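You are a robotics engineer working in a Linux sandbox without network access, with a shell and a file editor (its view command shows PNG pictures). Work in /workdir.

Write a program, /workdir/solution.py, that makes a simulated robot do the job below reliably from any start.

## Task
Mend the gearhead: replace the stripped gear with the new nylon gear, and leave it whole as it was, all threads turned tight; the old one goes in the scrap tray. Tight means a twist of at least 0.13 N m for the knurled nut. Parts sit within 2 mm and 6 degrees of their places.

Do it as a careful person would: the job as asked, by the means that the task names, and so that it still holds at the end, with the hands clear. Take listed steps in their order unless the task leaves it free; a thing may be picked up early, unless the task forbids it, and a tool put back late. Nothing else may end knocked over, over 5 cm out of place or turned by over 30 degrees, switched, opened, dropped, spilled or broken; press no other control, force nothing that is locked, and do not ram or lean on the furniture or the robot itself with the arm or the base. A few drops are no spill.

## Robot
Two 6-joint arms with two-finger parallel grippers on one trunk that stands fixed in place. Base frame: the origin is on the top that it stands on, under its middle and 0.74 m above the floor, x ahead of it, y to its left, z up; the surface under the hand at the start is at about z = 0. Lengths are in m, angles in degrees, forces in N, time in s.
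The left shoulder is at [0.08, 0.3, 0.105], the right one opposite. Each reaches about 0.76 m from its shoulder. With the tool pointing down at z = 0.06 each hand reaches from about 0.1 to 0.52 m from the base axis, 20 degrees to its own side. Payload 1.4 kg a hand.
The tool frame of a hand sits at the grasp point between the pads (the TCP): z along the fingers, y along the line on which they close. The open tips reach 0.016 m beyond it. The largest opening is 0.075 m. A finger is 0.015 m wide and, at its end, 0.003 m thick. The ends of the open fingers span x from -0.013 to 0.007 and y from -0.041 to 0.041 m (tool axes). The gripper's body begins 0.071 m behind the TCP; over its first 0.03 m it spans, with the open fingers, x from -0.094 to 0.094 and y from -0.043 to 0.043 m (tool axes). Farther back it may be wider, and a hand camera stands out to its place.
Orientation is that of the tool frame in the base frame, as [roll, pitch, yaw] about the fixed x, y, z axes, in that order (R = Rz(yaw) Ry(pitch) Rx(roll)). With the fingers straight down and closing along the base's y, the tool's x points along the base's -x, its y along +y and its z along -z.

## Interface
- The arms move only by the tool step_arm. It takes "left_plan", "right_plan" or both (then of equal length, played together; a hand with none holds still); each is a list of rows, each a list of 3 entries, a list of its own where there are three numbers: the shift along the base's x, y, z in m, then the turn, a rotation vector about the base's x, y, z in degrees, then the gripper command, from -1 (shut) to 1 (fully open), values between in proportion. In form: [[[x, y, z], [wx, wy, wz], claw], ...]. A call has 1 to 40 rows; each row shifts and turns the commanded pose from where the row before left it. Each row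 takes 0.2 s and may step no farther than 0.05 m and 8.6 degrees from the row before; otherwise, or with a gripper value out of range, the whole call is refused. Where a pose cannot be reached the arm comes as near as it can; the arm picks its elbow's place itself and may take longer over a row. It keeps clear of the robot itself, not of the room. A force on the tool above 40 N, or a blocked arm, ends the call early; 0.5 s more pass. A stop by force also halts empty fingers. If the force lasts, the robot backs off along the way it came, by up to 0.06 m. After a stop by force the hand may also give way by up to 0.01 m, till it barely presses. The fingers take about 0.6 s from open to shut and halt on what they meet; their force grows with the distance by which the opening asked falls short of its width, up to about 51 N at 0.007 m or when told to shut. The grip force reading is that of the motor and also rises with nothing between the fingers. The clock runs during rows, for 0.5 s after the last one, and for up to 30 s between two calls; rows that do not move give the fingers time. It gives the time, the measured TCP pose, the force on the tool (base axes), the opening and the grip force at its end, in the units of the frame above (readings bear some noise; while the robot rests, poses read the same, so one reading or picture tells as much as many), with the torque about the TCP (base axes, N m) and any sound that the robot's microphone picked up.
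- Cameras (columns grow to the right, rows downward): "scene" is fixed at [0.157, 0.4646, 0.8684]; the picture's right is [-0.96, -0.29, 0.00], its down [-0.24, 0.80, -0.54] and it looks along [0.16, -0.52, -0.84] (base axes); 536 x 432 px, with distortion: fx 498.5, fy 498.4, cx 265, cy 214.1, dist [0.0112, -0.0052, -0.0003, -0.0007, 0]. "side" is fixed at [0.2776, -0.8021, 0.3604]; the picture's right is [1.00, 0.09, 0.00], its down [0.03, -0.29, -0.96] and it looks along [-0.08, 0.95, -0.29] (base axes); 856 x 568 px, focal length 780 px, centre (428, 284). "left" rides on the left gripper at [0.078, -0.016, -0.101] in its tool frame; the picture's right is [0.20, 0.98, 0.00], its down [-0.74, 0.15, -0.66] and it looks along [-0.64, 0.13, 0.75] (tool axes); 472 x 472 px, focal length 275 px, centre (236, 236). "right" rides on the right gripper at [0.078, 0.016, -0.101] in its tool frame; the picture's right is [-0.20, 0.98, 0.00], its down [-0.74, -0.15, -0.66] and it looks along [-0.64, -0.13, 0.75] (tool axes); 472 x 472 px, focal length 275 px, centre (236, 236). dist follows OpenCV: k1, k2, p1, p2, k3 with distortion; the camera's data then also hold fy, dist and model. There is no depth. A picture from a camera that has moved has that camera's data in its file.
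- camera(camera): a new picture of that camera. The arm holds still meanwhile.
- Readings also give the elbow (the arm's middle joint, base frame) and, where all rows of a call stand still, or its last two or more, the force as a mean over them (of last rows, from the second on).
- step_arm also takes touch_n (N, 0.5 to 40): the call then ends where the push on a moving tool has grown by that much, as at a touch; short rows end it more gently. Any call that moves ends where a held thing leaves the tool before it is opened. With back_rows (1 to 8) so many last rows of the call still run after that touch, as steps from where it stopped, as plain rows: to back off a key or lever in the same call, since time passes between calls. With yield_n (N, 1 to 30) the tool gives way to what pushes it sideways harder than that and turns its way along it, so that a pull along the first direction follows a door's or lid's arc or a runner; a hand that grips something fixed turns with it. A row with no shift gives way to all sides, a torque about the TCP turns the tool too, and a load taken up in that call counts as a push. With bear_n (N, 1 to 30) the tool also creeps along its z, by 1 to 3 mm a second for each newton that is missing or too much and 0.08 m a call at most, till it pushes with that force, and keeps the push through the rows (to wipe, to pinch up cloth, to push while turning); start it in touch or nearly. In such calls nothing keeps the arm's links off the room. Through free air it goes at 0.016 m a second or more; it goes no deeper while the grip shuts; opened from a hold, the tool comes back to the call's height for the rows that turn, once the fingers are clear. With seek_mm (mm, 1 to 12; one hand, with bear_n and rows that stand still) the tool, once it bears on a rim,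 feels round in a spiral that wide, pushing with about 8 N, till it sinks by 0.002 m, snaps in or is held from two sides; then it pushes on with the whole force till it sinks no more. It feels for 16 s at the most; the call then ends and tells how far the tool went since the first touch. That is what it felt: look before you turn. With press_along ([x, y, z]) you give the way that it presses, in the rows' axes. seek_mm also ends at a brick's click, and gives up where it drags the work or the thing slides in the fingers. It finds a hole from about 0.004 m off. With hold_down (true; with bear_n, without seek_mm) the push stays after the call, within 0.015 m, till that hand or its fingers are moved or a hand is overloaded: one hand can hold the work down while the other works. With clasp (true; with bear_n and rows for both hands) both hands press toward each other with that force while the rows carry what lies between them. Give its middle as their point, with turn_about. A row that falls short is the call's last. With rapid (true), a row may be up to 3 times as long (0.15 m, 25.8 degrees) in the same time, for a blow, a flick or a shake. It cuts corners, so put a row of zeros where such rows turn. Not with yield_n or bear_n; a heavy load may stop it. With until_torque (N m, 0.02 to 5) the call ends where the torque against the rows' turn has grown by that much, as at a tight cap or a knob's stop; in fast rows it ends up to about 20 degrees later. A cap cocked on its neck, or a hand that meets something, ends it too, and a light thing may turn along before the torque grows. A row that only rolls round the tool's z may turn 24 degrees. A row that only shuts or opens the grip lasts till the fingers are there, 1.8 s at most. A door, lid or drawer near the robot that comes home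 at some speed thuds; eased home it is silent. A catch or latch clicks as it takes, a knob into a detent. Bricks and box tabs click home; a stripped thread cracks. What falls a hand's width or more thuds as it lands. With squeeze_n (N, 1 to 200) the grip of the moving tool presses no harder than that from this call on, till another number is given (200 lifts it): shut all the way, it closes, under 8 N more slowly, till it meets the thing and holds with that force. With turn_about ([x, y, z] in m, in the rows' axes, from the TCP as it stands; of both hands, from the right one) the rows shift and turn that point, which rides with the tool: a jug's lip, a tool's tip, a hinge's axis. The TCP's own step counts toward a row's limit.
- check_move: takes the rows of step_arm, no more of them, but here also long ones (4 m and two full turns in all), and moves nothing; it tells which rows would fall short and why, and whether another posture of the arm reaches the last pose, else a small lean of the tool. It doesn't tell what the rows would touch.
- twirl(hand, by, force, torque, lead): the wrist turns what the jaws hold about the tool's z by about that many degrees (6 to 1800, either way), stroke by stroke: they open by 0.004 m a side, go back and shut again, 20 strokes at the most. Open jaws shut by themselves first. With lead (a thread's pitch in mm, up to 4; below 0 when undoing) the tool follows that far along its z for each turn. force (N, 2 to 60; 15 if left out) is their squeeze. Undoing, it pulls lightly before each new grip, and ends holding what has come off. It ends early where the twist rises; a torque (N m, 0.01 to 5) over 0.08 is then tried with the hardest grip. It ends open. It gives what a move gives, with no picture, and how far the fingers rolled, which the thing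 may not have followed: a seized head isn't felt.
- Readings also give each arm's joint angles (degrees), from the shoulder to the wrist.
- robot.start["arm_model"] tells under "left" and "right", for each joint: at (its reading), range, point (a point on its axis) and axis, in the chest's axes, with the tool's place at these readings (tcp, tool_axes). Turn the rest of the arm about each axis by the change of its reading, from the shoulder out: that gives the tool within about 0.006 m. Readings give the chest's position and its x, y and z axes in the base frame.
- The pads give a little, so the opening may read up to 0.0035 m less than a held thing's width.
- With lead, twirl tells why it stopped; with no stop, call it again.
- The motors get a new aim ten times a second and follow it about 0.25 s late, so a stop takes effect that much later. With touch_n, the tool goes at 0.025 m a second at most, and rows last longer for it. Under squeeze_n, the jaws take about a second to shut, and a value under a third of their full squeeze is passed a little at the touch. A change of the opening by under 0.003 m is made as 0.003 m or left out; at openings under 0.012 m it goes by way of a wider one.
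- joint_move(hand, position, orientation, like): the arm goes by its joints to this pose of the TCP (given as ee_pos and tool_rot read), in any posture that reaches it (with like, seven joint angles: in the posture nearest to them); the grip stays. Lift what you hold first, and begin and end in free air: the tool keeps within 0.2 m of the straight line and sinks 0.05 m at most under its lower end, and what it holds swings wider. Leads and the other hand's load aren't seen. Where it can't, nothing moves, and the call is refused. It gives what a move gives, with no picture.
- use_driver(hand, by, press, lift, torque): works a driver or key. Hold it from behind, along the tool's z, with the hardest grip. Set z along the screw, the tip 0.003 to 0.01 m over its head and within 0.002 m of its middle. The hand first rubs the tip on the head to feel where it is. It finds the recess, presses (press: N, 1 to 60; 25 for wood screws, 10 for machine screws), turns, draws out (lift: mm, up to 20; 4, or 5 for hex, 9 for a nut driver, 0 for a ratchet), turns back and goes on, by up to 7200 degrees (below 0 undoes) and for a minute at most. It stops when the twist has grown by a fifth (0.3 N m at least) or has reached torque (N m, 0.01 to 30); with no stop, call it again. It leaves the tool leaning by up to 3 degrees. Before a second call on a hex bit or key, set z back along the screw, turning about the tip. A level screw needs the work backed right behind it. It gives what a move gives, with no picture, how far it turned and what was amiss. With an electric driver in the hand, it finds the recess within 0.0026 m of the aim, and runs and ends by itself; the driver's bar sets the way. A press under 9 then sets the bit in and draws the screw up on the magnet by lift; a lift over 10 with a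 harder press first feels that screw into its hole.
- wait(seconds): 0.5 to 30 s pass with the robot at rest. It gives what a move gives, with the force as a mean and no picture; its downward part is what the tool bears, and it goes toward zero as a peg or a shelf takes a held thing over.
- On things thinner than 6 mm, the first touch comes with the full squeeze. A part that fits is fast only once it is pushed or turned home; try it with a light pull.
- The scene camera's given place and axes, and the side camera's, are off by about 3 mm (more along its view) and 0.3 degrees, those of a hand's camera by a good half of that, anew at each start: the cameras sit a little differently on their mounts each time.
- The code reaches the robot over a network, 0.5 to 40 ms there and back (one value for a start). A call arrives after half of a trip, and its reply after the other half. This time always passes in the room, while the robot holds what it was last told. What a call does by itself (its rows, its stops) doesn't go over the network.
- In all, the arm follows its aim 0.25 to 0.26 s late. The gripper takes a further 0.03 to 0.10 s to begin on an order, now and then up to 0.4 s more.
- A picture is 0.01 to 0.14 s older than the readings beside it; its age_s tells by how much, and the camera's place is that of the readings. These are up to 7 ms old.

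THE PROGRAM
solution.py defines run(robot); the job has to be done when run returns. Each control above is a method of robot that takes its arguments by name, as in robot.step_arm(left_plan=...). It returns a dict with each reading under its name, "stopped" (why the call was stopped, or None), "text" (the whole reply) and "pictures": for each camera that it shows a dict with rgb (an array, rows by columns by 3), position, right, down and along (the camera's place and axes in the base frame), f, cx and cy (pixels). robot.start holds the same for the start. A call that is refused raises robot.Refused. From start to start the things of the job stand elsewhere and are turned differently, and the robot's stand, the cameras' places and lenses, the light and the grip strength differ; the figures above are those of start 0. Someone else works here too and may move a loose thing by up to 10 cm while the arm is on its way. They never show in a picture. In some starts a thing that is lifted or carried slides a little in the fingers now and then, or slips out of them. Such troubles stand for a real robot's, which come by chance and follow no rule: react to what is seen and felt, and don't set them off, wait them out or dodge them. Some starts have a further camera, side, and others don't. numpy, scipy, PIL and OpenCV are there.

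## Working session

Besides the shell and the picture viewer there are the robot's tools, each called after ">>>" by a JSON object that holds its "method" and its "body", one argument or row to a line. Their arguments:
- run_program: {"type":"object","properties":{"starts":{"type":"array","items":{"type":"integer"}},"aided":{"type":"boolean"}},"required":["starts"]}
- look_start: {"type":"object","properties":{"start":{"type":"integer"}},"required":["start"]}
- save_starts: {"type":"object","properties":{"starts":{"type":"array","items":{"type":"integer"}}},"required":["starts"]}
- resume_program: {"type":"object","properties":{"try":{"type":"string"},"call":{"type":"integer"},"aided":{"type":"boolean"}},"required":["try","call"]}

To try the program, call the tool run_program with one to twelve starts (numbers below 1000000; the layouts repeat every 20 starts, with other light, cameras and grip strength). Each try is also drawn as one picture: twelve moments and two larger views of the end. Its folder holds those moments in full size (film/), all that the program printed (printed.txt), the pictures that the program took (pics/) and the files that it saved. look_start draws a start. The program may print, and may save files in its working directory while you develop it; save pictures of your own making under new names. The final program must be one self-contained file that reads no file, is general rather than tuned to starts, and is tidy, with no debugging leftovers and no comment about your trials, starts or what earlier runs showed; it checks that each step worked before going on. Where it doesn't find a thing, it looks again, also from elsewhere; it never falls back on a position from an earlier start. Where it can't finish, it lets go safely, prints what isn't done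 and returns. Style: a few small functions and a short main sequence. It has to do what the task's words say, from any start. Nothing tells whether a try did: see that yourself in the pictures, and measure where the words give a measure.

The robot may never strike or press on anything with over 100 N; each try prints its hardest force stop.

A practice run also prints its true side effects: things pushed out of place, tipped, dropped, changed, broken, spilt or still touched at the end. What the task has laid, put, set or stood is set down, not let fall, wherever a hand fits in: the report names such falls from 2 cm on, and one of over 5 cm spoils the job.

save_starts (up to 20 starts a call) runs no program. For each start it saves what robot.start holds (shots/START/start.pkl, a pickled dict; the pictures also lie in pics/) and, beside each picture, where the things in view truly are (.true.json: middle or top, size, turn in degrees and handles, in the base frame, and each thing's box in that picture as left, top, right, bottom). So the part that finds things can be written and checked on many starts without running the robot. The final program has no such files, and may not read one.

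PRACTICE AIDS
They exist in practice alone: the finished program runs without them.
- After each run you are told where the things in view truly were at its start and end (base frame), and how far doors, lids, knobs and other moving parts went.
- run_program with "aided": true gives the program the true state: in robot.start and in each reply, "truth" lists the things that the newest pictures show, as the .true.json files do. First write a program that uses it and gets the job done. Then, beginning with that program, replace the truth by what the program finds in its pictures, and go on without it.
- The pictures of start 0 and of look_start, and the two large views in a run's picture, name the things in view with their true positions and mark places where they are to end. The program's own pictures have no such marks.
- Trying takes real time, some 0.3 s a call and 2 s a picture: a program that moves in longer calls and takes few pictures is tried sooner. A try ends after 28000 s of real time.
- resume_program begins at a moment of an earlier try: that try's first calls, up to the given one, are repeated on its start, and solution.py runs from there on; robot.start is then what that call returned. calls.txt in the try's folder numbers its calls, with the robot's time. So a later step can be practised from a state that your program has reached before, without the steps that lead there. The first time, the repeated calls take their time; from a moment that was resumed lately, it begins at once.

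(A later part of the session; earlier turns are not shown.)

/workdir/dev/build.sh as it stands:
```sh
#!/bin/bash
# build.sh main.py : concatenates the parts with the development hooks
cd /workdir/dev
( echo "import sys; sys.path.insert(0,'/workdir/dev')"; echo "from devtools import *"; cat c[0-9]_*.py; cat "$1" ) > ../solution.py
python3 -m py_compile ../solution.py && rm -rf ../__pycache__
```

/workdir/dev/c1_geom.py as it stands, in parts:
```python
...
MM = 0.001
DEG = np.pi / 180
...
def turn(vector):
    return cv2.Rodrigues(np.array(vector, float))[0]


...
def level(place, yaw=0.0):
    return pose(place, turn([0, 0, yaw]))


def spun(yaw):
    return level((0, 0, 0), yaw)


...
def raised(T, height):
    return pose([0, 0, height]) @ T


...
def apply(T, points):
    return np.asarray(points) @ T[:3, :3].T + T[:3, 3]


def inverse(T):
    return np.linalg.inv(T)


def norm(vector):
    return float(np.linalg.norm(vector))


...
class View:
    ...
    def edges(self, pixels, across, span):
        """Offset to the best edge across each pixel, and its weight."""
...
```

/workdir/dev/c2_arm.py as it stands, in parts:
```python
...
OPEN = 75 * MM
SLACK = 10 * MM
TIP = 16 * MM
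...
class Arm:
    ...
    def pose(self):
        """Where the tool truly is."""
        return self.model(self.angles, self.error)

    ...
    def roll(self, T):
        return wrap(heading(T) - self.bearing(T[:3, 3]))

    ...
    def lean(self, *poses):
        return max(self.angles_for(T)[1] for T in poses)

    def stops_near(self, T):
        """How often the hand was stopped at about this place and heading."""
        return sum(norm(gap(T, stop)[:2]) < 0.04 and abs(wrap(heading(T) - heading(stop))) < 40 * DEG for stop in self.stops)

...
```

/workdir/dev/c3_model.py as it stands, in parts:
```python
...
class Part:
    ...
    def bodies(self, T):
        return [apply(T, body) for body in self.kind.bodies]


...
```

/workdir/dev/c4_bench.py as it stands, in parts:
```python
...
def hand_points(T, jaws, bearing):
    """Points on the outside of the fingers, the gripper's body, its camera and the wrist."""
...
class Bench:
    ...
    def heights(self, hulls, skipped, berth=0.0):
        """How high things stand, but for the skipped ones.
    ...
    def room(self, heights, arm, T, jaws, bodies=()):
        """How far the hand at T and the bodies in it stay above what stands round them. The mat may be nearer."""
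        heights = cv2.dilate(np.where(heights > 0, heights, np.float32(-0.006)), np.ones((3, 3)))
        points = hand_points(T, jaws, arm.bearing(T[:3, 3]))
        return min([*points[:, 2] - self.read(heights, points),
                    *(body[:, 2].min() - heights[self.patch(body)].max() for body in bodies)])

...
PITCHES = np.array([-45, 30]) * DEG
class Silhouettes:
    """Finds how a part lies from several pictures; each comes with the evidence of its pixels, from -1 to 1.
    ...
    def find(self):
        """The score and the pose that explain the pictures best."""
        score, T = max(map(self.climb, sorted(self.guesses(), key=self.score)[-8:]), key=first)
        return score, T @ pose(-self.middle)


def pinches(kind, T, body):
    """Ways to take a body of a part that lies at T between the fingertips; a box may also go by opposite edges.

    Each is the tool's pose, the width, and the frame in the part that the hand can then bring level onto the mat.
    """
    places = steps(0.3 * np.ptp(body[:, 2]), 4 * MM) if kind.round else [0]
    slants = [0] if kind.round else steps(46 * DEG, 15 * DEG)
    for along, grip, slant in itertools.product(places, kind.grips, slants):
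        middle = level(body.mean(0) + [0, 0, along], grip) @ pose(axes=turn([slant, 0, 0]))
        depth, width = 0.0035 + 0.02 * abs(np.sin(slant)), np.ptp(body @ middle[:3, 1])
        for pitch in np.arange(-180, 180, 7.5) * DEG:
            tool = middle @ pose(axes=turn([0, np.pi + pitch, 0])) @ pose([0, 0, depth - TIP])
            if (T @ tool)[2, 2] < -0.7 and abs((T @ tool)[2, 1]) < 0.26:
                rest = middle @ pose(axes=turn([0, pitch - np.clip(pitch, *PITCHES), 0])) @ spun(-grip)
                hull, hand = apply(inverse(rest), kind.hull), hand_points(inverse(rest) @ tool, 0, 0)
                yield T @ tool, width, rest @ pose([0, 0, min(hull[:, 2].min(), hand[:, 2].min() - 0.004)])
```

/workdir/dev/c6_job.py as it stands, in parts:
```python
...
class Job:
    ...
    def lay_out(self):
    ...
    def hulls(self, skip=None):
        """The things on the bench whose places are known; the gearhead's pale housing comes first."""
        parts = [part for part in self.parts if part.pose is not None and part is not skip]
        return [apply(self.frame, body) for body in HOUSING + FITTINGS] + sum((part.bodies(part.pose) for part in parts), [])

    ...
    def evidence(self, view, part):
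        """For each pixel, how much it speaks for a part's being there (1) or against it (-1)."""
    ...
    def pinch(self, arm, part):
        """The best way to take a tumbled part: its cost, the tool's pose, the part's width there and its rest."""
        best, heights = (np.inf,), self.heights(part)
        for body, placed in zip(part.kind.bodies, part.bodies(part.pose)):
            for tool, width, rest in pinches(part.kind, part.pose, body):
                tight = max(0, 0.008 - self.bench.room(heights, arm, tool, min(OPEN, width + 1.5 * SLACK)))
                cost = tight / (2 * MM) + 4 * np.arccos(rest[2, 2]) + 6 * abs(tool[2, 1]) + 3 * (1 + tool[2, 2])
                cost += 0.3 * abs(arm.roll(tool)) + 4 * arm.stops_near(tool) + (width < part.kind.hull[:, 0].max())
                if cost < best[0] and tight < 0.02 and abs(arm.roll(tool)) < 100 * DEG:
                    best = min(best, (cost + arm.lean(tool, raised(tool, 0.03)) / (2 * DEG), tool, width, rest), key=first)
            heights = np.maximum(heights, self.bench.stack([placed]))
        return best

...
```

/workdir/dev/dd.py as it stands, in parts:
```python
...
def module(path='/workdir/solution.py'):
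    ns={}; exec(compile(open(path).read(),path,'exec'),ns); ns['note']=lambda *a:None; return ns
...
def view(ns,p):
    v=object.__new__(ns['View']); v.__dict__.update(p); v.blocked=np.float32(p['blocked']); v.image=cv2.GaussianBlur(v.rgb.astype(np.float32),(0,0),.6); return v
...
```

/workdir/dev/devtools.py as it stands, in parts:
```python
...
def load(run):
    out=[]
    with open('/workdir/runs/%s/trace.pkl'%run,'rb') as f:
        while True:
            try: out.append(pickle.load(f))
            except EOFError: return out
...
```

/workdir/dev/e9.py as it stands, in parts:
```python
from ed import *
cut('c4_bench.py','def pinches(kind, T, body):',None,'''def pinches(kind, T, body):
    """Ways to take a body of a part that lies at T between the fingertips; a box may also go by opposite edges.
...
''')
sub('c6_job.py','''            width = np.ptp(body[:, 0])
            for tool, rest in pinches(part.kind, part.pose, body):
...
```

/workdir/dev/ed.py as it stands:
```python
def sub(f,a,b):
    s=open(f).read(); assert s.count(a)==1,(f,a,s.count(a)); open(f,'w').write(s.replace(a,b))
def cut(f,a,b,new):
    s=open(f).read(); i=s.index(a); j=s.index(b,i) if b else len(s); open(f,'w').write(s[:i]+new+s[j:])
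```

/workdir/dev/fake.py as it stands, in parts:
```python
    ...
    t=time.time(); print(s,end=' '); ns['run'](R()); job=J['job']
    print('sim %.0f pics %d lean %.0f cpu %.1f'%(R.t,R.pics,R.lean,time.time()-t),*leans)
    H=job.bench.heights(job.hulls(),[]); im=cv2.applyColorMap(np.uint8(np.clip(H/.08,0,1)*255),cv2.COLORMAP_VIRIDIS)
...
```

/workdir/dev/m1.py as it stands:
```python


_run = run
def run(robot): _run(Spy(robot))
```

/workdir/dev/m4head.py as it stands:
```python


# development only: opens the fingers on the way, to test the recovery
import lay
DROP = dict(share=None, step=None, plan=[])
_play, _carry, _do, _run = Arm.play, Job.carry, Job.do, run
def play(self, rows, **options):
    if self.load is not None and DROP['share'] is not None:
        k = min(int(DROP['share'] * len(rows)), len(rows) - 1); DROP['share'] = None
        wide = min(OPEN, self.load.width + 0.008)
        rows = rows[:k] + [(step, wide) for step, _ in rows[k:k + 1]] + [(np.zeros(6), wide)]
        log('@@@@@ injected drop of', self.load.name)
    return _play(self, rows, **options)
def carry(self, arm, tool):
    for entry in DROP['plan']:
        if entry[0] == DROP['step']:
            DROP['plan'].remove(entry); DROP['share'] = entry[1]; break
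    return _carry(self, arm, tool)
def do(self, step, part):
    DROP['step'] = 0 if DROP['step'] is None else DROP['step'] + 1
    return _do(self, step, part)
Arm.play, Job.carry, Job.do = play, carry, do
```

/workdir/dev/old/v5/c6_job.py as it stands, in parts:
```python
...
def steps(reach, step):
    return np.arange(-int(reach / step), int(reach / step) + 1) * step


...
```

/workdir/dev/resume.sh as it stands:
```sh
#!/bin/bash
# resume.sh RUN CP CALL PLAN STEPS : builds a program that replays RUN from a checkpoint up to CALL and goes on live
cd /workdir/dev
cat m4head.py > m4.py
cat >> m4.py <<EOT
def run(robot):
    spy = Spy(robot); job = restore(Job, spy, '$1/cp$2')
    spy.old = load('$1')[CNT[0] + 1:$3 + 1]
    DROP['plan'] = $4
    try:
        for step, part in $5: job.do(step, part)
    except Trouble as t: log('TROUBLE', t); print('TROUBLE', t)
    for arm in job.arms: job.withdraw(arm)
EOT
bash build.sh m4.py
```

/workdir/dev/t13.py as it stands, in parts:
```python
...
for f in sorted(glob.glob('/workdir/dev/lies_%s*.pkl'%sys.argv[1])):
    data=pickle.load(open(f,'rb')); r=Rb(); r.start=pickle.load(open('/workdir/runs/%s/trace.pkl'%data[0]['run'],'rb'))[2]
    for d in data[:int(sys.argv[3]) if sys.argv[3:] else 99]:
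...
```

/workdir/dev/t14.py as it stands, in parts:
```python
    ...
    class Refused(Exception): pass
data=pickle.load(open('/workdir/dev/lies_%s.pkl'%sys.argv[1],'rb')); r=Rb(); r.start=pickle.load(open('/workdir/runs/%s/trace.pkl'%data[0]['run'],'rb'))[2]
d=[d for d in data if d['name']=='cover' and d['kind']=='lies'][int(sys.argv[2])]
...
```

```bash
cd /workdir; grep -v 'locate\|# at\|camera' runs/028_start155/log.txt | cut -c1-200 | sed -n 20,110p
```

```text
244 step r n3 d[0.3 0.2 6.5] w[ 0.1 -0.1  0. ] g67.0  -> t391/819 [256.6 -73.7 127.5] F [-0.7, -0.9, -1.4] Mz 0.0 o66.7 gf0 
245 step r n7 d[   6.5 -250.8   -2.3] w[  0.3   0.7 -96.8] g67.0  -> t393/822 [ 263.3 -325.6  124.5] F [-1.1, -0.1, -0.4] Mz 0.06 o66.7 gf0 
246 step l n10 d[ -14.  -393.     1.6] w[   0.3   -1.7 -100.5] g75.0  -> t396/826 [249.7 -59.8 126.7] F [-1.4, 4.3, -0.7] Mz 0.0 o75.1 gf0 
     truth: brass gear [320, 0, 31] t0 y-88
  # search cover 0.02 0
  # search cover 0.13 0.56498134
  # cover share 0.27 n 36 [ 0.1  0.5 -0.  -0.3 -0.1  4. ] [ 304.912 -131.248   -0.015] 12.227231161743182
248 step l n10 d[ 14.  393.   -1.6] w[ -0.3   1.7 100.5] g75.0  -> t399/831 [260.5 335.1 124.1] F [-0.4, -0.7, -2.0] Mz 0.05 o75.1 gf0 
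249 step r n10 d[ -6.3 268.2   3.1] w[  0.9  -2.7 158.6] g75.0  -> t402/834 [256.1 -57.3 128.2] F [-2.0, -3.6, -2.0] Mz -0.03 o74.8 gf0 
251 step r n5 d[ 0.7 -1.4 -0.4] w[ -0.4   1.4 -50. ] g75.0  -> t403/838 [257.2 -57.5 127.7] F [1.4, 1.5, 0.9] Mz 0.03 o74.8 gf0 
253 step r n5 d[-0.3 -1.5 -0. ] w[ -0.3   1.3 -50. ] g75.0  -> t405/841 [256.5 -58.5 127.5] F [-1.1, -0.9, -1.0] Mz 0.03 o74.8 gf0 
255 step r n5 d[-1.1 -0.5  0.4] w[ -0.2   1.3 -50. ] g75.0  -> t406/844 [256.4 -59.5 127.1] F [-1.3, -0.2, -0.3] Mz 0.03 o74.8 gf0 
257 step r n5 d[-0.8  0.7  0.6] w[ -0.1   1.3 -50.2] g75.0  -> t408/847 [254.3 -58.5 128.2] F [1.1, 0.8, 0.3] Mz 0.06 o74.8 gf0 
  # LIES cover score 0.94 [314. -68.  44.] tilt 39 views 5
  # pinch 3.32 [304.04 -66.94  57.24] [ 0.16 -0.05 -0.99] 0.06 30.0
259 step r n8 d[   7.8 -265.6   -3.7] w[-1.1 -1.5 41.3] g75.0  -> t413/856 [ 262.3 -325.5  125.1] F [-0.8, 1.1, -1.2] Mz -0.03 o74.8 gf0 
260 step l n10 d[  36.1 -391.6    2.1] w[ -2.1  -3.7 -95.6] g75.0  -> t415/859 [297.4 -56.4 126.5] F [-2.9, 5.3, -3.3] Mz 0.02 o75.1 gf0 
  # search cover 0.02 0
  # search cover 0.13 0.73396724
  # cover share 0.24 n 35 [ 0.4  0.6 -0.1 -0.2  0.1  3.5] [ 299.598 -141.847   -0.052] 48.200570702125376
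262 step l n10 d[-36.1 391.6  -2.1] w[ 2.2  3.8 95.6] g75.0  -> t418/863 [263.3 336.  124.4] F [0.6, 0.0, -1.1] Mz -0.02 o75.1 gf0 
263 step r n8 d[ 42.7 266.1   3.2] w[  1.1   1.5 -47.8] g75.0  -> t420/865 [304.2 -57.8 129.1] F [-3.3, -1.4, -2.2] Mz 0.07 o74.8 gf0 
265 step r n5 d[ 0.9 -0.9 -0.6] w[ 0.  -1.3 50. ] g75.0  -> t422/868 [307.1 -59.2 128. ] F [3.0, 1.2, 1.7] Mz -0.05 o74.8 gf0 
267 step r n5 d[ 1.1  0.3 -0.4] w[ 0.1 -1.2 50. ] g75.0  -> t423/870 [308.9 -59.2 127.7] F [-2.5, -4.2, -2.6] Mz -0.04 o74.8 gf0 
269 step r n5 d[0.5 1.3 0. ] w[ 0.2 -1.3 50. ] g75.0  -> t425/873 [307.4 -59.  126.1] F [-2.6, -2.7, -2.4] Mz -0.05 o74.8 gf0 
271 step r n5 d[-0.5  1.4  0.5] w[ 0.2 -1.4 50. ] g75.0  -> t426/876 [308.1 -56.7 126.2] F [2.5, 2.4, 2.2] Mz -0.05 o74.8 gf0 
     truth: stripped gear [320, -29, 39] t0 y-92
  # LIES cover score 1.12 [314. -68.  45.] tilt 40 views 5
  # pinch 3.4 [303.88 -67.51  58.7 ] [ 0.17 -0.03 -0.99] 0.06 30.0
273 step r n5 d[-0.3 -1.8 -0.1] w[  2.7  -8.8 -52.5] g75.0  -> t430/884 [305.4 -59.4 127.8] F [-1.6, -2.4, -0.6] Mz 0.04 o74.8 gf0 
275 step r n1 d[  1.4   0.9 -32. ] w[-0.  -0.5 -0.2] g75.0  -> t431/885 [308.4 -58.3  97.7] F [-0.6, 0.6, 0.7] Mz -0.01 o74.8 gf0 
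277 step r n3 d[ -1.5  -0.2 -32.9] w[-0.6  0.5 -0. ] g75.0  -> t432/888 [307.7 -58.4  65.5] F [-1.4, -2.0, -0.5] Mz 0.04 o74.8 gf0 
278 step r n1 d[-0.9  0.3 -3.5] w[0.1 0.1 0.1] g75.0  -> t433/889 [306.9 -57.7  61.9] F [0.5, 0.6, 0.7] Mz 0.03 o74.8 gf0 
  # take [-0.41 -0.33 -1.08]
279 step r n2 d[0. 0. 0.] w[0. 0. 0.] g0.0  -> t435/891 [306.5 -58.2  60.4] F [-0.15, -0.21, 0.48] Mz 0.0 o63.8 gf51 
     truth: brass gear [320, 0, 31] t0 y-89 | gearhead cover [305, -62, 59] t41 y-89 | output gear [319, -60, 51] t3 y-90
281 step r n10 d[ 0.4 -0.6 45. ] w[-0. -0.  0.] g0.0  -> t437/896 [306.4 -58.7  96.1] F [0.1, -0.1, -2.2] Mz 0.01 o63.8 gf51 
     truth: gearhead cover [304, -62, 94] t40 y-89 | output gear [320, -60, 51] t0 y-90
  # carry [128.85 128.85 127.89 111.5   64.66  63.84  63.02]
282 step r n8 d[-132.8  -35.6  -38.3] w[ 2.1  9.9 -1.1] g0.0  -> t439/899 [174.2 -92.8  63.6] F [1.5, 3.1, -1.6] Mz 0.01 o63.8 gf51 
     truth: gearhead cover [175, -97, 62] t31 y-90
     truth: stripped gear [320, -29, 39] t0 y-92
  # spot [ 179.25 -104.03   14.5 ] 0 595
284 step r n1 d[ -1.3  -1.8 -24.6] w[-0.2 -0.  -0.1] g0.0  -> t440/902 [170.8 -95.   40.5] F [1.1, 0.7, -0.5] Mz 0.01 o63.8 gf50 
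     truth: gearhead cover [171, -100, 39] t31 y-90
285 step r n1 d[ 1.4  0.4 -3. ] w[-0.1 -0.  -0.2] g0.0  -> t441/903 [172.2 -94.9  37.2] F [0.4, 3.0, -1.7] Mz -0.06 o63.8 gf50 
     truth: gearhead cover [172, -99, 36] t31 y-90
286 step r n1 d[ 0.9  0.2 -3. ] w[ 0.  -0.1 -0.1] g0.0  -> t442/904 [172.  -93.4  34.5] F [-0.5, 0.2, -1.6] Mz 0.01 o63.8 gf51 
     truth: gearhead cover [172, -98, 33] t31 y-90
287 step r n1 d[ 0.7 -0.6 -3. ] w[ 0.  -0.1  0.1] g0.0  -> t442/905 [172.8 -94.1  32.1] F [0.0, 0.8, -1.6] Mz 0.03 o63.8 gf51 
     truth: gearhead cover [173, -98, 31] t31 y-91
288 step r n1 d[ 0.8 -0.4 -3. ] w[ 0.  -0.1  0.1] g0.0  -> t443/906 [173.5 -94.4  31.3] F [0.4, 0.9, 0.9] Mz 0.0 o63.8 gf51 
     truth: gearhead cover [173, -99, 30] t31 y-91
289 step r n1 d[ 0.4 -0.2 -3. ] w[-0.2  0.   0.1] g0.0  -> t444/907 [173.6 -94.3  30.8] F [-0.4, 0.4, 5.2] Mz 0.0 o63.8 gf51 
     truth: gearhead cover [173, -99, 30] t31 y-90
290 step r n1 d[ 0.3 -0.3 -3. ] w[-0.2  0.1  0.1] g0.0  -> t444/909 [173.7 -94.3  30.5] F [-1.0, 1.8, 8.8] Mz -0.01 o63.8 gf51 
291 step r n1 d[-1.5  1.4  5.6] w[ 0.4  0.  -0.3] g0.0  -> t445/910 [173.1 -94.4  31.1] F [-0.4, 0.6, -0.8] Mz 0.0 o63.8 gf51 
  # set down -0.06
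292 step r n3 d[ 0.3 -0.4 30. ] w[-0. -0. -0.] g73.8  -> t446/912 [174.1 -95.6  57.2] F [-0.2, -0.1, 0.1] Mz 0.01 o73.7 gf0 
     truth: gearhead cover [183, -99, 17] t0 y-91
293 step r n4 d[  5.4 -16.4  68.1] w[ 0.4  0.2 -0. ] g75.0  -> t448/914 [ 180.8 -109.7  128.1] F [-1.5, 1.0, 0.5] Mz -0.05 o73.7 gf0 
  # search cover 0.02 0.99966675
  # cover share 1.00 n 158 [ -0.3   1.1   0.1   0.1  -0.  -11. ] [ 180.528 -103.727    0.073] -0.6324746637737186
295 step r n3 d[  1.8  -3.9 -68.3] w[-0.6  0.3 -0.4] g71.0  -> t450/917 [ 183.  -116.    60.4] F [-0.2, 0.7, -0.3] Mz 0.0 o70.8 gf0 
  # search cover 0.02 0.99966675
  # cover share 0.99 n 157 [ -0.1   0.5   0.1   0.6   0.2 -12.8] [ 180.171 -103.531    0.09 ] -0.7360535898461646
297 step r n2 d[ -0.9   3.2 -10.9] w[0.2 0.  0.2] g71.0  -> t451/919 [ 182.1 -113.4   49.6] F [0.4, -0.1, 0.1] Mz 0.01 o70.8 gf0 
298 step r n2 d[ -1.1   1.3 -16.1] w[ 0.3 -0.   0.2] g71.0  -> t452/921 [ 182.2 -111.8   32.9] F [0.3, 0.9, 1.6] Mz -0.02 o70.8 gf0 
299 step r n1 d[-1.  -0.1 -2.6] w[-0.1  0.   0.1] g71.0  -> t452/922 [ 180.1 -112.    30.3] F [0.3, 0.2, 1.3] Mz 0.0 o70.8 gf0 
  # take [ 0.66  0.06 -0.83]
300 step r n2 d[0. 0. 0.] w[0. 0. 0.] g0.0  -> t453/924 [ 180.1 -111.6   30.4] F [0.71, -0.71, 1.09] Mz -0.01 o57.7 gf51 
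     truth: gearhead cover [182, -99, 17] t0 y-91
     truth: stripped gear [320, -29, 39] t0 y-92
  # hold share 0.98 n 125 [ 0.  -0.1 -0.1 -1.8 -4.  -2.9] [-18.025  -0.079  28.884] [ 0.002 -0.078]
  # carry [62.14 62.14]
302 step r n2 d[-6.7 -1.  34.9] w[ 0.2 -0.3  0.4] g0.0  -> t454/927 [ 172.8 -111.6   61. ] F [-0.7, -0.7, -2.9] Mz -0.02 o57.7 gf51 
     truth: gearhead cover [174, -97, 47] t0 y-90
  # hold share 0.99 n 126 [ 0.5  0.   0.  -1.1 -0.6 -0.3] [-18.095  -0.06   28.926] [ 0.037 -0.139]
  # spot [ 172. -104.    0.] 0 525
304 step r n1 d[ -0.   -1.6 -22.5] w[-0.1 -0.2 -0.2] g0.0  -> t455/929 [ 171.9 -115.    41.3] F [0.1, 1.4, -0.7] Mz -0.03 o57.7 gf51 
     truth: gearhead cover [172, -102, 28] t0 y-90
305 step r n1 d[ 0.9  1.4 -3. ] w[-0.  -0.1 -0.1] g0.0  -> t456/931 [ 172.4 -114.    38. ] F [-1.6, -1.2, -2.2] Mz -0.03 o57.7 gf51 
     truth: gearhead cover [174, -100, 24] t0 y-90
306 step r n1 d[ 0.6  0.7 -3. ] w[ 0.  -0.1  0.1] g0.0  -> t457/932 [ 173.6 -112.2   34.5] F [-0.1, 0.0, -2.2] Mz -0.02 o57.7 gf51 
     truth: gearhead cover [174, -99, 21] t0 y-90
307 step r n1 d[ 0.  -0.4 -3. ] w[ 0.1 -0.1  0.1] g0.0  -> t457/934 [ 173.5 -112.4   31. ] F [0.1, 0.1, -2.4] Mz 0.0 o57.7 gf50 
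     truth: gearhead cover [174, -99, 18] t0 y-90
308 step r n1 d[-0.1 -0.2 -3. ] w[-0.  -0.  -0.1] g0.0  -> t458/935 [ 173.4 -112.5   30.5] F [0.6, 0.3, 0.5] Mz -0.01 o57.7 gf52 
     truth: gearhead cover [174, -99, 17] t0 y-90
309 step r n1 d[-0.  -0.1 -3. ] w[-0.  -0.  -0.1] g0.0  -> t459/937 [ 173.8 -112.6   30.1] F [-0.6, 1.0, 5.5] Mz 0.01 o57.7 gf52 
310 step r n1 d[-0.1 -0.1 -3. ] w[-0.  -0.  -0.1] g0.0  -> t460/939 [ 173.3 -112.4   30.1] F [0.3, 0.1, 6.4] Mz 0.0 o57.7 gf51 
```

```bash
cd /workdir/dev; bash resume.sh 027_start147 09 494 "[(0, .85)]" "[(job.put_on, job.cover)]"; tail -6 ../solution.py
```

```text
    spy.old = load('027_start147')[CNT[0] + 1:494 + 1]
    DROP['plan'] = [(0, .85)]
    try:
        for step, part in [(job.put_on, job.cover)]: job.do(step, part)
    except Trouble as t: log('TROUBLE', t); print('TROUBLE', t)
    for arm in job.arms: job.withdraw(arm)
```

>>> {"method": "resume_program", "body": {
  "try": "027_start147",
  "call": 494,
  "aided": true
}}

```text
start 147: the program ran to its end; ended at 821 s after 149 calls; force stops 0; side effects: none; picture: runs/029_start147/film.png
truly, at the start (base frame, m): gearhead cover middle [0.32, -0.08, 0.041], turned -90.0 degrees; new nylon gear middle [0.152, -0.1, 0.008], turned 56.0 degrees; output gear middle [0.32, -0.11, 0.051], turned -90.0 degrees; knurled nut middle [0.3, -0.021, 0.06], turned -90.0 degrees; knurled nut middle [0.34, -0.021, 0.06], turned -90.0 degrees; knurled nut middle [0.3, -0.139, 0.06], turned -90.0 degrees; knurled nut middle [0.339, -0.139, 0.06], turned -90.0 degrees; scrap top [0.428, 0.192, 0.004], turned -107.0 degrees; scrap tray middle [0.428, 0.192, 0.018], turned -107.0 degrees; parts tray middle [0.39, -0.41, 0.01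], turned -90.0 degrees; gearhead leaflet middle [0.647, -0.122, 0.133], turned -86.0 degrees; taped stock carton middle [0.695, -0.53, 0.055], turned -94.0 degrees
truly, at the end (base frame, m): gearhead cover middle [0.365, -0.112, 0.038], turned -114.0 degrees; brass gear middle [0.32, -0.051, 0.031], turned -89.0 degrees; new nylon gear middle [0.32, -0.079, 0.039], turned 78.0 degrees; output gear middle [0.321, -0.11, 0.051], turned 57.0 degrees; knurled nut middle [0.317, -0.222, 0.007], turned 42.0 degrees; knurled nut middle [0.291, -0.262, 0.007], turned 39.0 degrees; knurled nut middle [0.27, -0.222, 0.007], turned 60.0 degrees; knurled nut middle [0.237, -0.165, 0.007], turned 139.0 degrees; parts tray middle [0.39, -0.41, 0.01], turned -90.0 degrees; scrap tray middle [0.428, 0.192, 0.018], turned -107.0 degrees; gearhead leaflet middle [0.647, -0.122, 0.133], turned -86.0 degrees
The cover has slipped from the fingers; trying again
TROUBLE the cover cannot be picked up
```

```bash
cd /workdir; grep 'LIES\|pinch\|take\|MISHAP\|TROUBLE\|search\|hunt' runs/029_start147/log.txt | cut -c1-200 | head -50; ls runs/029_start147/fits | grep lies
```

```text
  # search cover 0.02 0.99966675
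  # search cover 0.02 0.99966675
  # take [-0.93  0.4   0.2 ]
  # MISHAP the cover has slipped from the fingers
  # search cover 0.02 0.40667006
  # search cover 0.13 0.7391513
  # LIES cover score 0.83 [ 351. -111.   25.] tilt 48 views 5
  # pinch inf
  # search cover 0.02 0.6904411
  # search cover 0.13 0.64471895
  # LIES cover score 0.92 [ 351. -110.   25.] tilt 48 views 5
  # pinch inf
  # LIES cover score 0.92 [ 351. -110.   27.] tilt 49 views 5
  # pinch inf
  # LIES cover score 0.92 [ 351. -111.   26.] tilt 48 views 5
  # pinch inf
  # LIES cover score 0.93 [ 351. -111.   25.] tilt 48 views 5
  # pinch inf
  # LIES cover score 0.92 [ 351. -111.   26.] tilt 48 views 5
  # pinch inf
  # search cover 0.02 0.75570655
  # search cover 0.13 0.7867116
  # LIES cover score 0.92 [ 352. -110.   27.] tilt 47 views 5
  # pinch inf
  # search cover 0.02 0.69977283
  # search cover 0.13 0.7177206
  # LIES cover score 0.92 [ 351. -111.   26.] tilt 48 views 5
  # pinch inf
  # search cover 0.02 0.7318635
  # search cover 0.13 0.69481766
  # LIES cover score 0.92 [ 351. -110.   26.] tilt 48 views 5
  # pinch inf
  # LIES cover score 0.93 [ 351. -111.   26.] tilt 48 views 5
  # pinch inf
  # LIES cover score 0.92 [ 351. -111.   25.] tilt 48 views 5
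  # pinch inf
  # search cover 0.02 0.80575764
  # search cover 0.13 0.72806597
  # LIES cover score 0.92 [ 351. -110.   26.] tilt 48 views 5
  # pinch inf
TROUBLE the cover cannot be picked up
511_lies.jpg
525_lies.jpg
535_lies.jpg
545_lies.jpg
555_lies.jpg
565_lies.jpg
579_lies.jpg
593_lies.jpg
607_lies.jpg
617_lies.jpg
627_lies.jpg
641_lies.jpg
```

View /workdir/runs/029_start147/fits/535_lies.jpg

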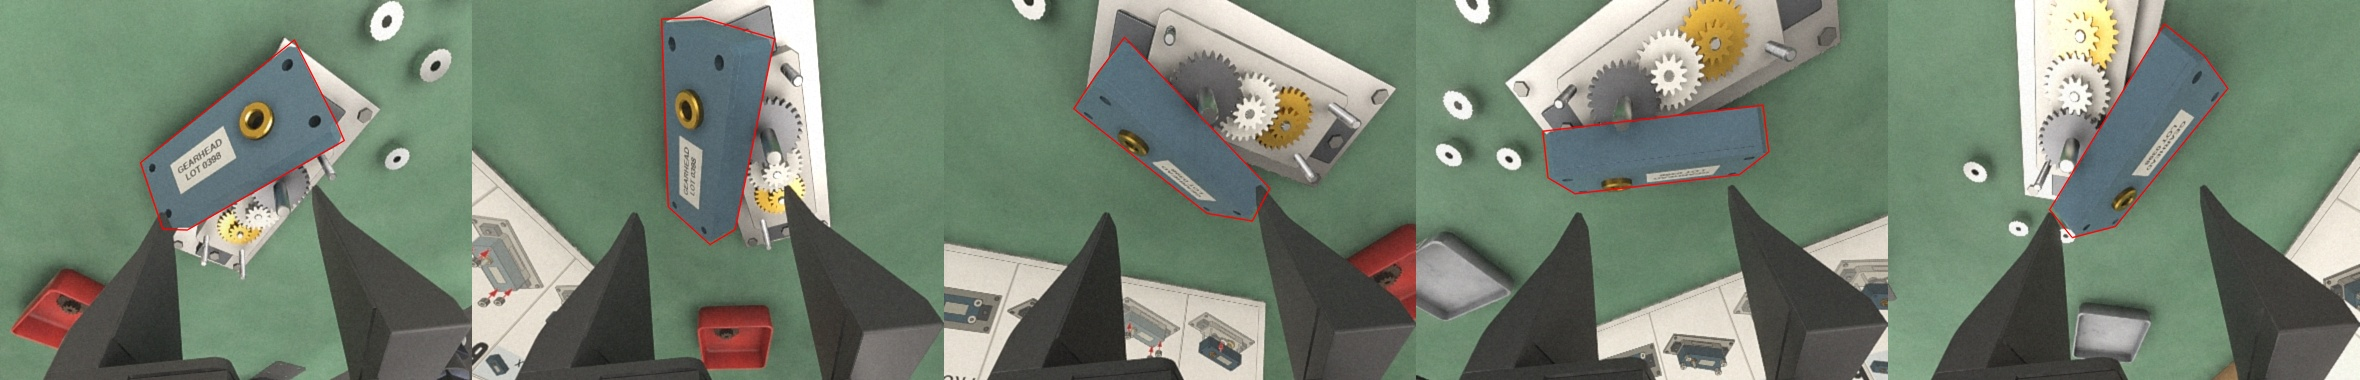

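```bash
cd /workdir/dev; cat dd.py; cat > t15.py <<'EOF'
"""pinch candidates for a dumped case"""
from dd import *
ns=module(); globals().update({k:v for k,v in ns.items() if not k.startswith('__') and k not in('run','log','load','save')})
class Rb:
    class Refused(Exception): pass
data=pickle.load(open('/workdir/dev/lies_%s.pkl'%sys.argv[1],'rb')); r=Rb(); r.start=pickle.load(open('/workdir/runs/%s/trace.pkl'%data[0]['run'],'rb'))[2]
d=[d for d in data if d['name']=='cover' and d['kind']=='lies'][int(sys.argv[2])]
job=Job(r); job.frame=d['frame']; job.bench.bare=d['bare'].copy(); job.lay_out()
for p,(n,T,fi,s) in zip(job.parts,d['parts']): p.pose,p.fitted=T,fi
part=job.cover; views=[view(ns,p) for p in d['views']]
s,T=Silhouettes(part.kind,[(v,job.evidence(v,part)) for v in views],job.bench,job.hulls(part),part.pose[:3,3]).find()
print(s,T.round(3)); part.pose=T; heights=job.heights(part)
for arm in job.arms:
  for tool,width,rest in pinches(part.kind,T,part.kind.bodies[0]):
    if tool[2,2]<-.95: print(arm.side,(tool[:3,3]*1000).round(),tool[:3,2].round(2),'w%.0f'%(width*1000),'rest %.0f'%(np.arccos(rest[2,2])/DEG),'room %.0f'%(1000*job.bench.room(heights,arm,tool,min(OPEN,width+1.5*SLACK))),'roll %.0f'%(arm.roll(tool)/DEG),'lean %.0f'%(arm.lean(tool,raised(tool,.03))/DEG))
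EOF
python3 t15.py 027_start147 1
```

```text
import pickle,glob,numpy as np,cv2,sys
sys.path.insert(0,'/workdir/dev')
def module(path='/workdir/solution.py'):
    ns={}; exec(compile(open(path).read(),path,'exec'),ns); ns['note']=lambda *a:None; return ns
def cases(pat='019_*'):
    for f in sorted(glob.glob('/workdir/runs/%s/data.pkl'%pat)):
        for i,d in enumerate(pickle.load(open(f,'rb'))):
            d['id']=f.split('/')[-2].split('start')[1]+'.%d'%i; yield d
def view(ns,p):
    v=object.__new__(ns['View']); v.__dict__.update(p); v.blocked=np.float32(p['blocked']); v.image=cv2.GaussianBlur(v.rgb.astype(np.float32),(0,0),.6); return v
def crop(v,c,r=70,size=230,im=None):
    u=v.project(np.array(c)).round().astype(int); im=v.rgb[...,::-1] if im is None else im
    u=np.clip(u,0,np.array(im.shape[1::-1])-1)
    return cv2.resize(cv2.copyMakeBorder(im,r,r,r,r,0)[u[1]:u[1]+2*r,u[0]:u[0]+2*r],(size,size),interpolation=cv2.INTER_CUBIC)
def sheet(ims,path,n=8):
    ims=list(ims)
    while len(ims)%n: ims.append(ims[0]*0)
    cv2.imwrite(path,np.vstack([np.hstack(ims[i:i+n]) for i in range(0,len(ims),n)]))
0.9281745517354821 [[ 0.594  0.398  0.699  0.351]
 [-0.321  0.914 -0.247 -0.111]
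 [-0.738 -0.078  0.671  0.024]
 [ 0.     0.     0.     1.   ]]
right [ 361. -114.   32.] [ 0.03  0.19 -0.98] w62 rest 45 room -51 roll 34 lean 0
right [ 361. -115.   32.] [-0.02  0.07 -1.  ] w62 rest 45 room -59 roll 34 lean 0
right [ 361. -115.   32.] [-0.07 -0.05 -1.  ] w62 rest 45 room -58 roll 35 lean 0
right [ 361. -115.   32.] [-0.13 -0.17 -0.98] w62 rest 45 room -57 roll 35 lean 0
right [ 361. -115.   32.] [-0.13 -0.17 -0.98] w62 rest 45 room -57 roll -145 lean inf
right [ 361. -115.   32.] [-0.07 -0.05 -1.  ] w62 rest 45 room -58 roll -145 lean inf
right [ 361. -115.   32.] [-0.02  0.07 -1.  ] w62 rest 45 room -59 roll -146 lean inf
right [ 361. -114.   32.] [ 0.03  0.19 -0.98] w62 rest 45 room -53 roll -146 lean inf
left [ 361. -114.   32.] [ 0.03  0.19 -0.98] w62 rest 45 room -51 roll 120 lean inf
left [ 361. -115.   32.] [-0.02  0.07 -1.  ] w62 rest 45 room -59 roll 120 lean 8
left [ 361. -115.   32.] [-0.07 -0.05 -1.  ] w62 rest 45 room -58 roll 121 lean 2
left [ 361. -115.   32.] [-0.13 -0.17 -0.98] w62 rest 45 room -57 roll 121 lean 0
left [ 361. -115.   32.] [-0.13 -0.17 -0.98] w62 rest 45 room -57 roll -59 lean 8
left [ 361. -115.   32.] [-0.07 -0.05 -1.  ] w62 rest 45 room -58 roll -59 lean 16
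left [ 361. -115.   32.] [-0.02  0.07 -1.  ] w62 rest 45 room -59 roll -60 lean 16
left [ 361. -114.   32.] [ 0.03  0.19 -0.98] w62 rest 45 room -53 roll -60 lean 24
```

```bash
cd /workdir/dev; cat > e10.py <<'EOF'
from ed import *
cut('c4_bench.py','def pinches(kind, T, body):',None,'''def pinches(kind, T, body):
    """Ways to take a body of a part that lies at T between the fingertips; a box may also go by opposite edges.

    Each is the tool's pose, the width, and the frame in the part that the hand can then bring level onto the mat.
    """
    axis, step, slant = ([0, 0, 1], 4 * MM, 0) if kind.round else ([0, 1, 0], 10 * MM, 46 * DEG)
    places = body.mean(0) + np.outer(steps(0.35 * np.ptp(body @ axis), step), axis)
    for place, grip, slant in itertools.product(places, kind.grips, steps(slant, 15 * DEG)):
        middle = level(place, grip) @ pose(axes=turn([slant, 0, 0]))
        depth, width = 0.0035 + 0.02 * abs(np.sin(slant)), np.ptp(body @ middle[:3, 1])
        for pitch in np.arange(-180, 180, 7.5) * DEG:
            tool = middle @ pose(axes=turn([0, np.pi + pitch, 0])) @ pose([0, 0, depth - TIP])
            if (T @ tool)[2, 2] < -0.7 and abs((T @ tool)[2, 1]) < 0.26:
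                rest = middle @ pose(axes=turn([0, pitch - np.clip(pitch, *PITCHES), 0])) @ spun(-grip)
                hull, hand = apply(inverse(rest), kind.hull), hand_points(inverse(rest) @ tool, 0, 0)
                lowest = min(hull[:, 2].min(), hand[:, 2].min() - 0.004)
                yield T @ tool, width, rest @ pose([*hull.mean(0)[:2], lowest])
''')
sub('c6_job.py','''                cost += 0.3 * abs(arm.roll(tool)) + 4 * arm.stops_near(tool) + (width < part.kind.hull[:, 0].max())
''','''                cost += 0.3 * abs(arm.roll(tool)) + 4 * arm.stops_near(tool) + (width < part.kind.hull[:, 0].max())
                cost += 20 * norm(tool[:2, 3] - placed.mean(0)[:2])
''')
EOF
python3 e10.py; bash build.sh m1.py; sed -i "s/if tool\[2,2\]<-.95: print/if tool[2,2]<-.95 and arm.side=='right' and abs(arm.roll(tool))<2: print/" t15.py; echo "print(job.pinch(job.arms[0],part))" >> t15.py; time python3 t15.py 027_start147 1
```

```text
0.9281745517354821 [[ 0.594  0.398  0.699  0.351]
 [-0.321  0.914 -0.247 -0.111]
 [-0.738 -0.078  0.671  0.024]
 [ 0.     0.     0.     1.   ]]
right [ 345. -151.   35.] [ 0.03  0.19 -0.98] w62 rest 45 room -44 roll 38 lean 0
right [ 345. -151.   35.] [-0.02  0.07 -1.  ] w62 rest 45 room -46 roll 39 lean 0
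right [ 345. -151.   35.] [-0.07 -0.05 -1.  ] w62 rest 45 room -48 roll 39 lean 0
right [ 345. -152.   35.] [-0.13 -0.17 -0.98] w62 rest 45 room -44 roll 39 lean 0
right [ 349. -142.   35.] [ 0.03  0.19 -0.98] w62 rest 45 room -55 roll 37 lean 0
right [ 349. -142.   35.] [-0.02  0.07 -1.  ] w62 rest 45 room -56 roll 37 lean 0
right [ 349. -142.   35.] [-0.07 -0.05 -1.  ] w62 rest 45 room -57 roll 38 lean 0
right [ 349. -142.   35.] [-0.13 -0.17 -0.98] w62 rest 45 room -51 roll 38 lean 0
right [ 353. -133.   34.] [ 0.03  0.19 -0.98] w62 rest 45 room -58 roll 36 lean 0
right [ 353. -133.   34.] [-0.02  0.07 -1.  ] w62 rest 45 room -57 roll 36 lean 0
right [ 353. -133.   34.] [-0.07 -0.05 -1.  ] w62 rest 45 room -57 roll 37 lean 0
right [ 353. -133.   34.] [-0.13 -0.17 -0.98] w62 rest 45 room -58 roll 37 lean 0
right [ 357. -123.   33.] [ 0.03  0.19 -0.98] w62 rest 45 room -59 roll 35 lean 0
right [ 357. -124.   33.] [-0.02  0.07 -1.  ] w62 rest 45 room -58 roll 35 lean 0
right [ 357. -124.   33.] [-0.07 -0.05 -1.  ] w62 rest 45 room -58 roll 36 lean 0
right [ 357. -124.   33.] [-0.13 -0.17 -0.98] w62 rest 45 room -59 roll 36 lean 0
right [ 361. -114.   32.] [ 0.03  0.19 -0.98] w62 rest 45 room -51 roll 34 lean 0
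right [ 361. -115.   32.] [-0.02  0.07 -1.  ] w62 rest 45 room -59 roll 34 lean 0
right [ 361. -115.   32.] [-0.07 -0.05 -1.  ] w62 rest 45 room -58 roll 35 lean 0
right [ 361. -115.   32.] [-0.13 -0.17 -0.98] w62 rest 45 room -57 roll 35 lean 0
right [ 365. -105.   31.] [ 0.03  0.19 -0.98] w62 rest 45 room -30 roll 33 lean 0
right [ 365. -105.   31.] [-0.02  0.07 -1.  ] w62 rest 45 room -29 roll 34 lean 0
right [ 365. -106.   31.] [-0.07 -0.05 -1.  ] w62 rest 45 room -29 roll 34 lean 0
right [ 365. -106.   31.] [-0.13 -0.17 -0.98] w62 rest 45 room -30 roll 34 lean 0
right [369. -96.  31.] [ 0.03  0.19 -0.98] w62 rest 45 room -31 roll 32 lean 0
right [369. -96.  31.] [-0.02  0.07 -1.  ] w62 rest 45 room -30 roll 33 lean 0
right [369. -96.  31.] [-0.07 -0.05 -1.  ] w62 rest 45 room -30 roll 33 lean 0
right [369. -97.  31.] [-0.13 -0.17 -0.98] w62 rest 45 room -31 roll 33 lean 0
right [373. -87.  30.] [ 0.03  0.19 -0.98] w62 rest 45 room -24 roll 32 lean 0
right [373. -87.  30.] [-0.02  0.07 -1.  ] w62 rest 45 room -31 roll 32 lean 0
right [373. -87.  30.] [-0.07 -0.05 -1.  ] w62 rest 45 room -30 roll 32 lean 0
right [373. -88.  30.] [-0.13 -0.17 -0.98] w62 rest 45 room -29 roll 33 lean 1
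right [377. -78.  29.] [ 0.03  0.19 -0.98] w62 rest 45 room -23 roll 31 lean 0
right [377. -78.  29.] [-0.02  0.07 -1.  ] w62 rest 45 room -23 roll 31 lean 0
right [377. -78.  29.] [-0.07 -0.05 -1.  ] w62 rest 45 room -24 roll 31 lean 0
right [377. -78.  29.] [-0.13 -0.17 -0.98] w62 rest 45 room -28 roll 32 lean 2
(inf,)
real	0m4.153s
user	0m3.954s
sys	0m0.173s
```

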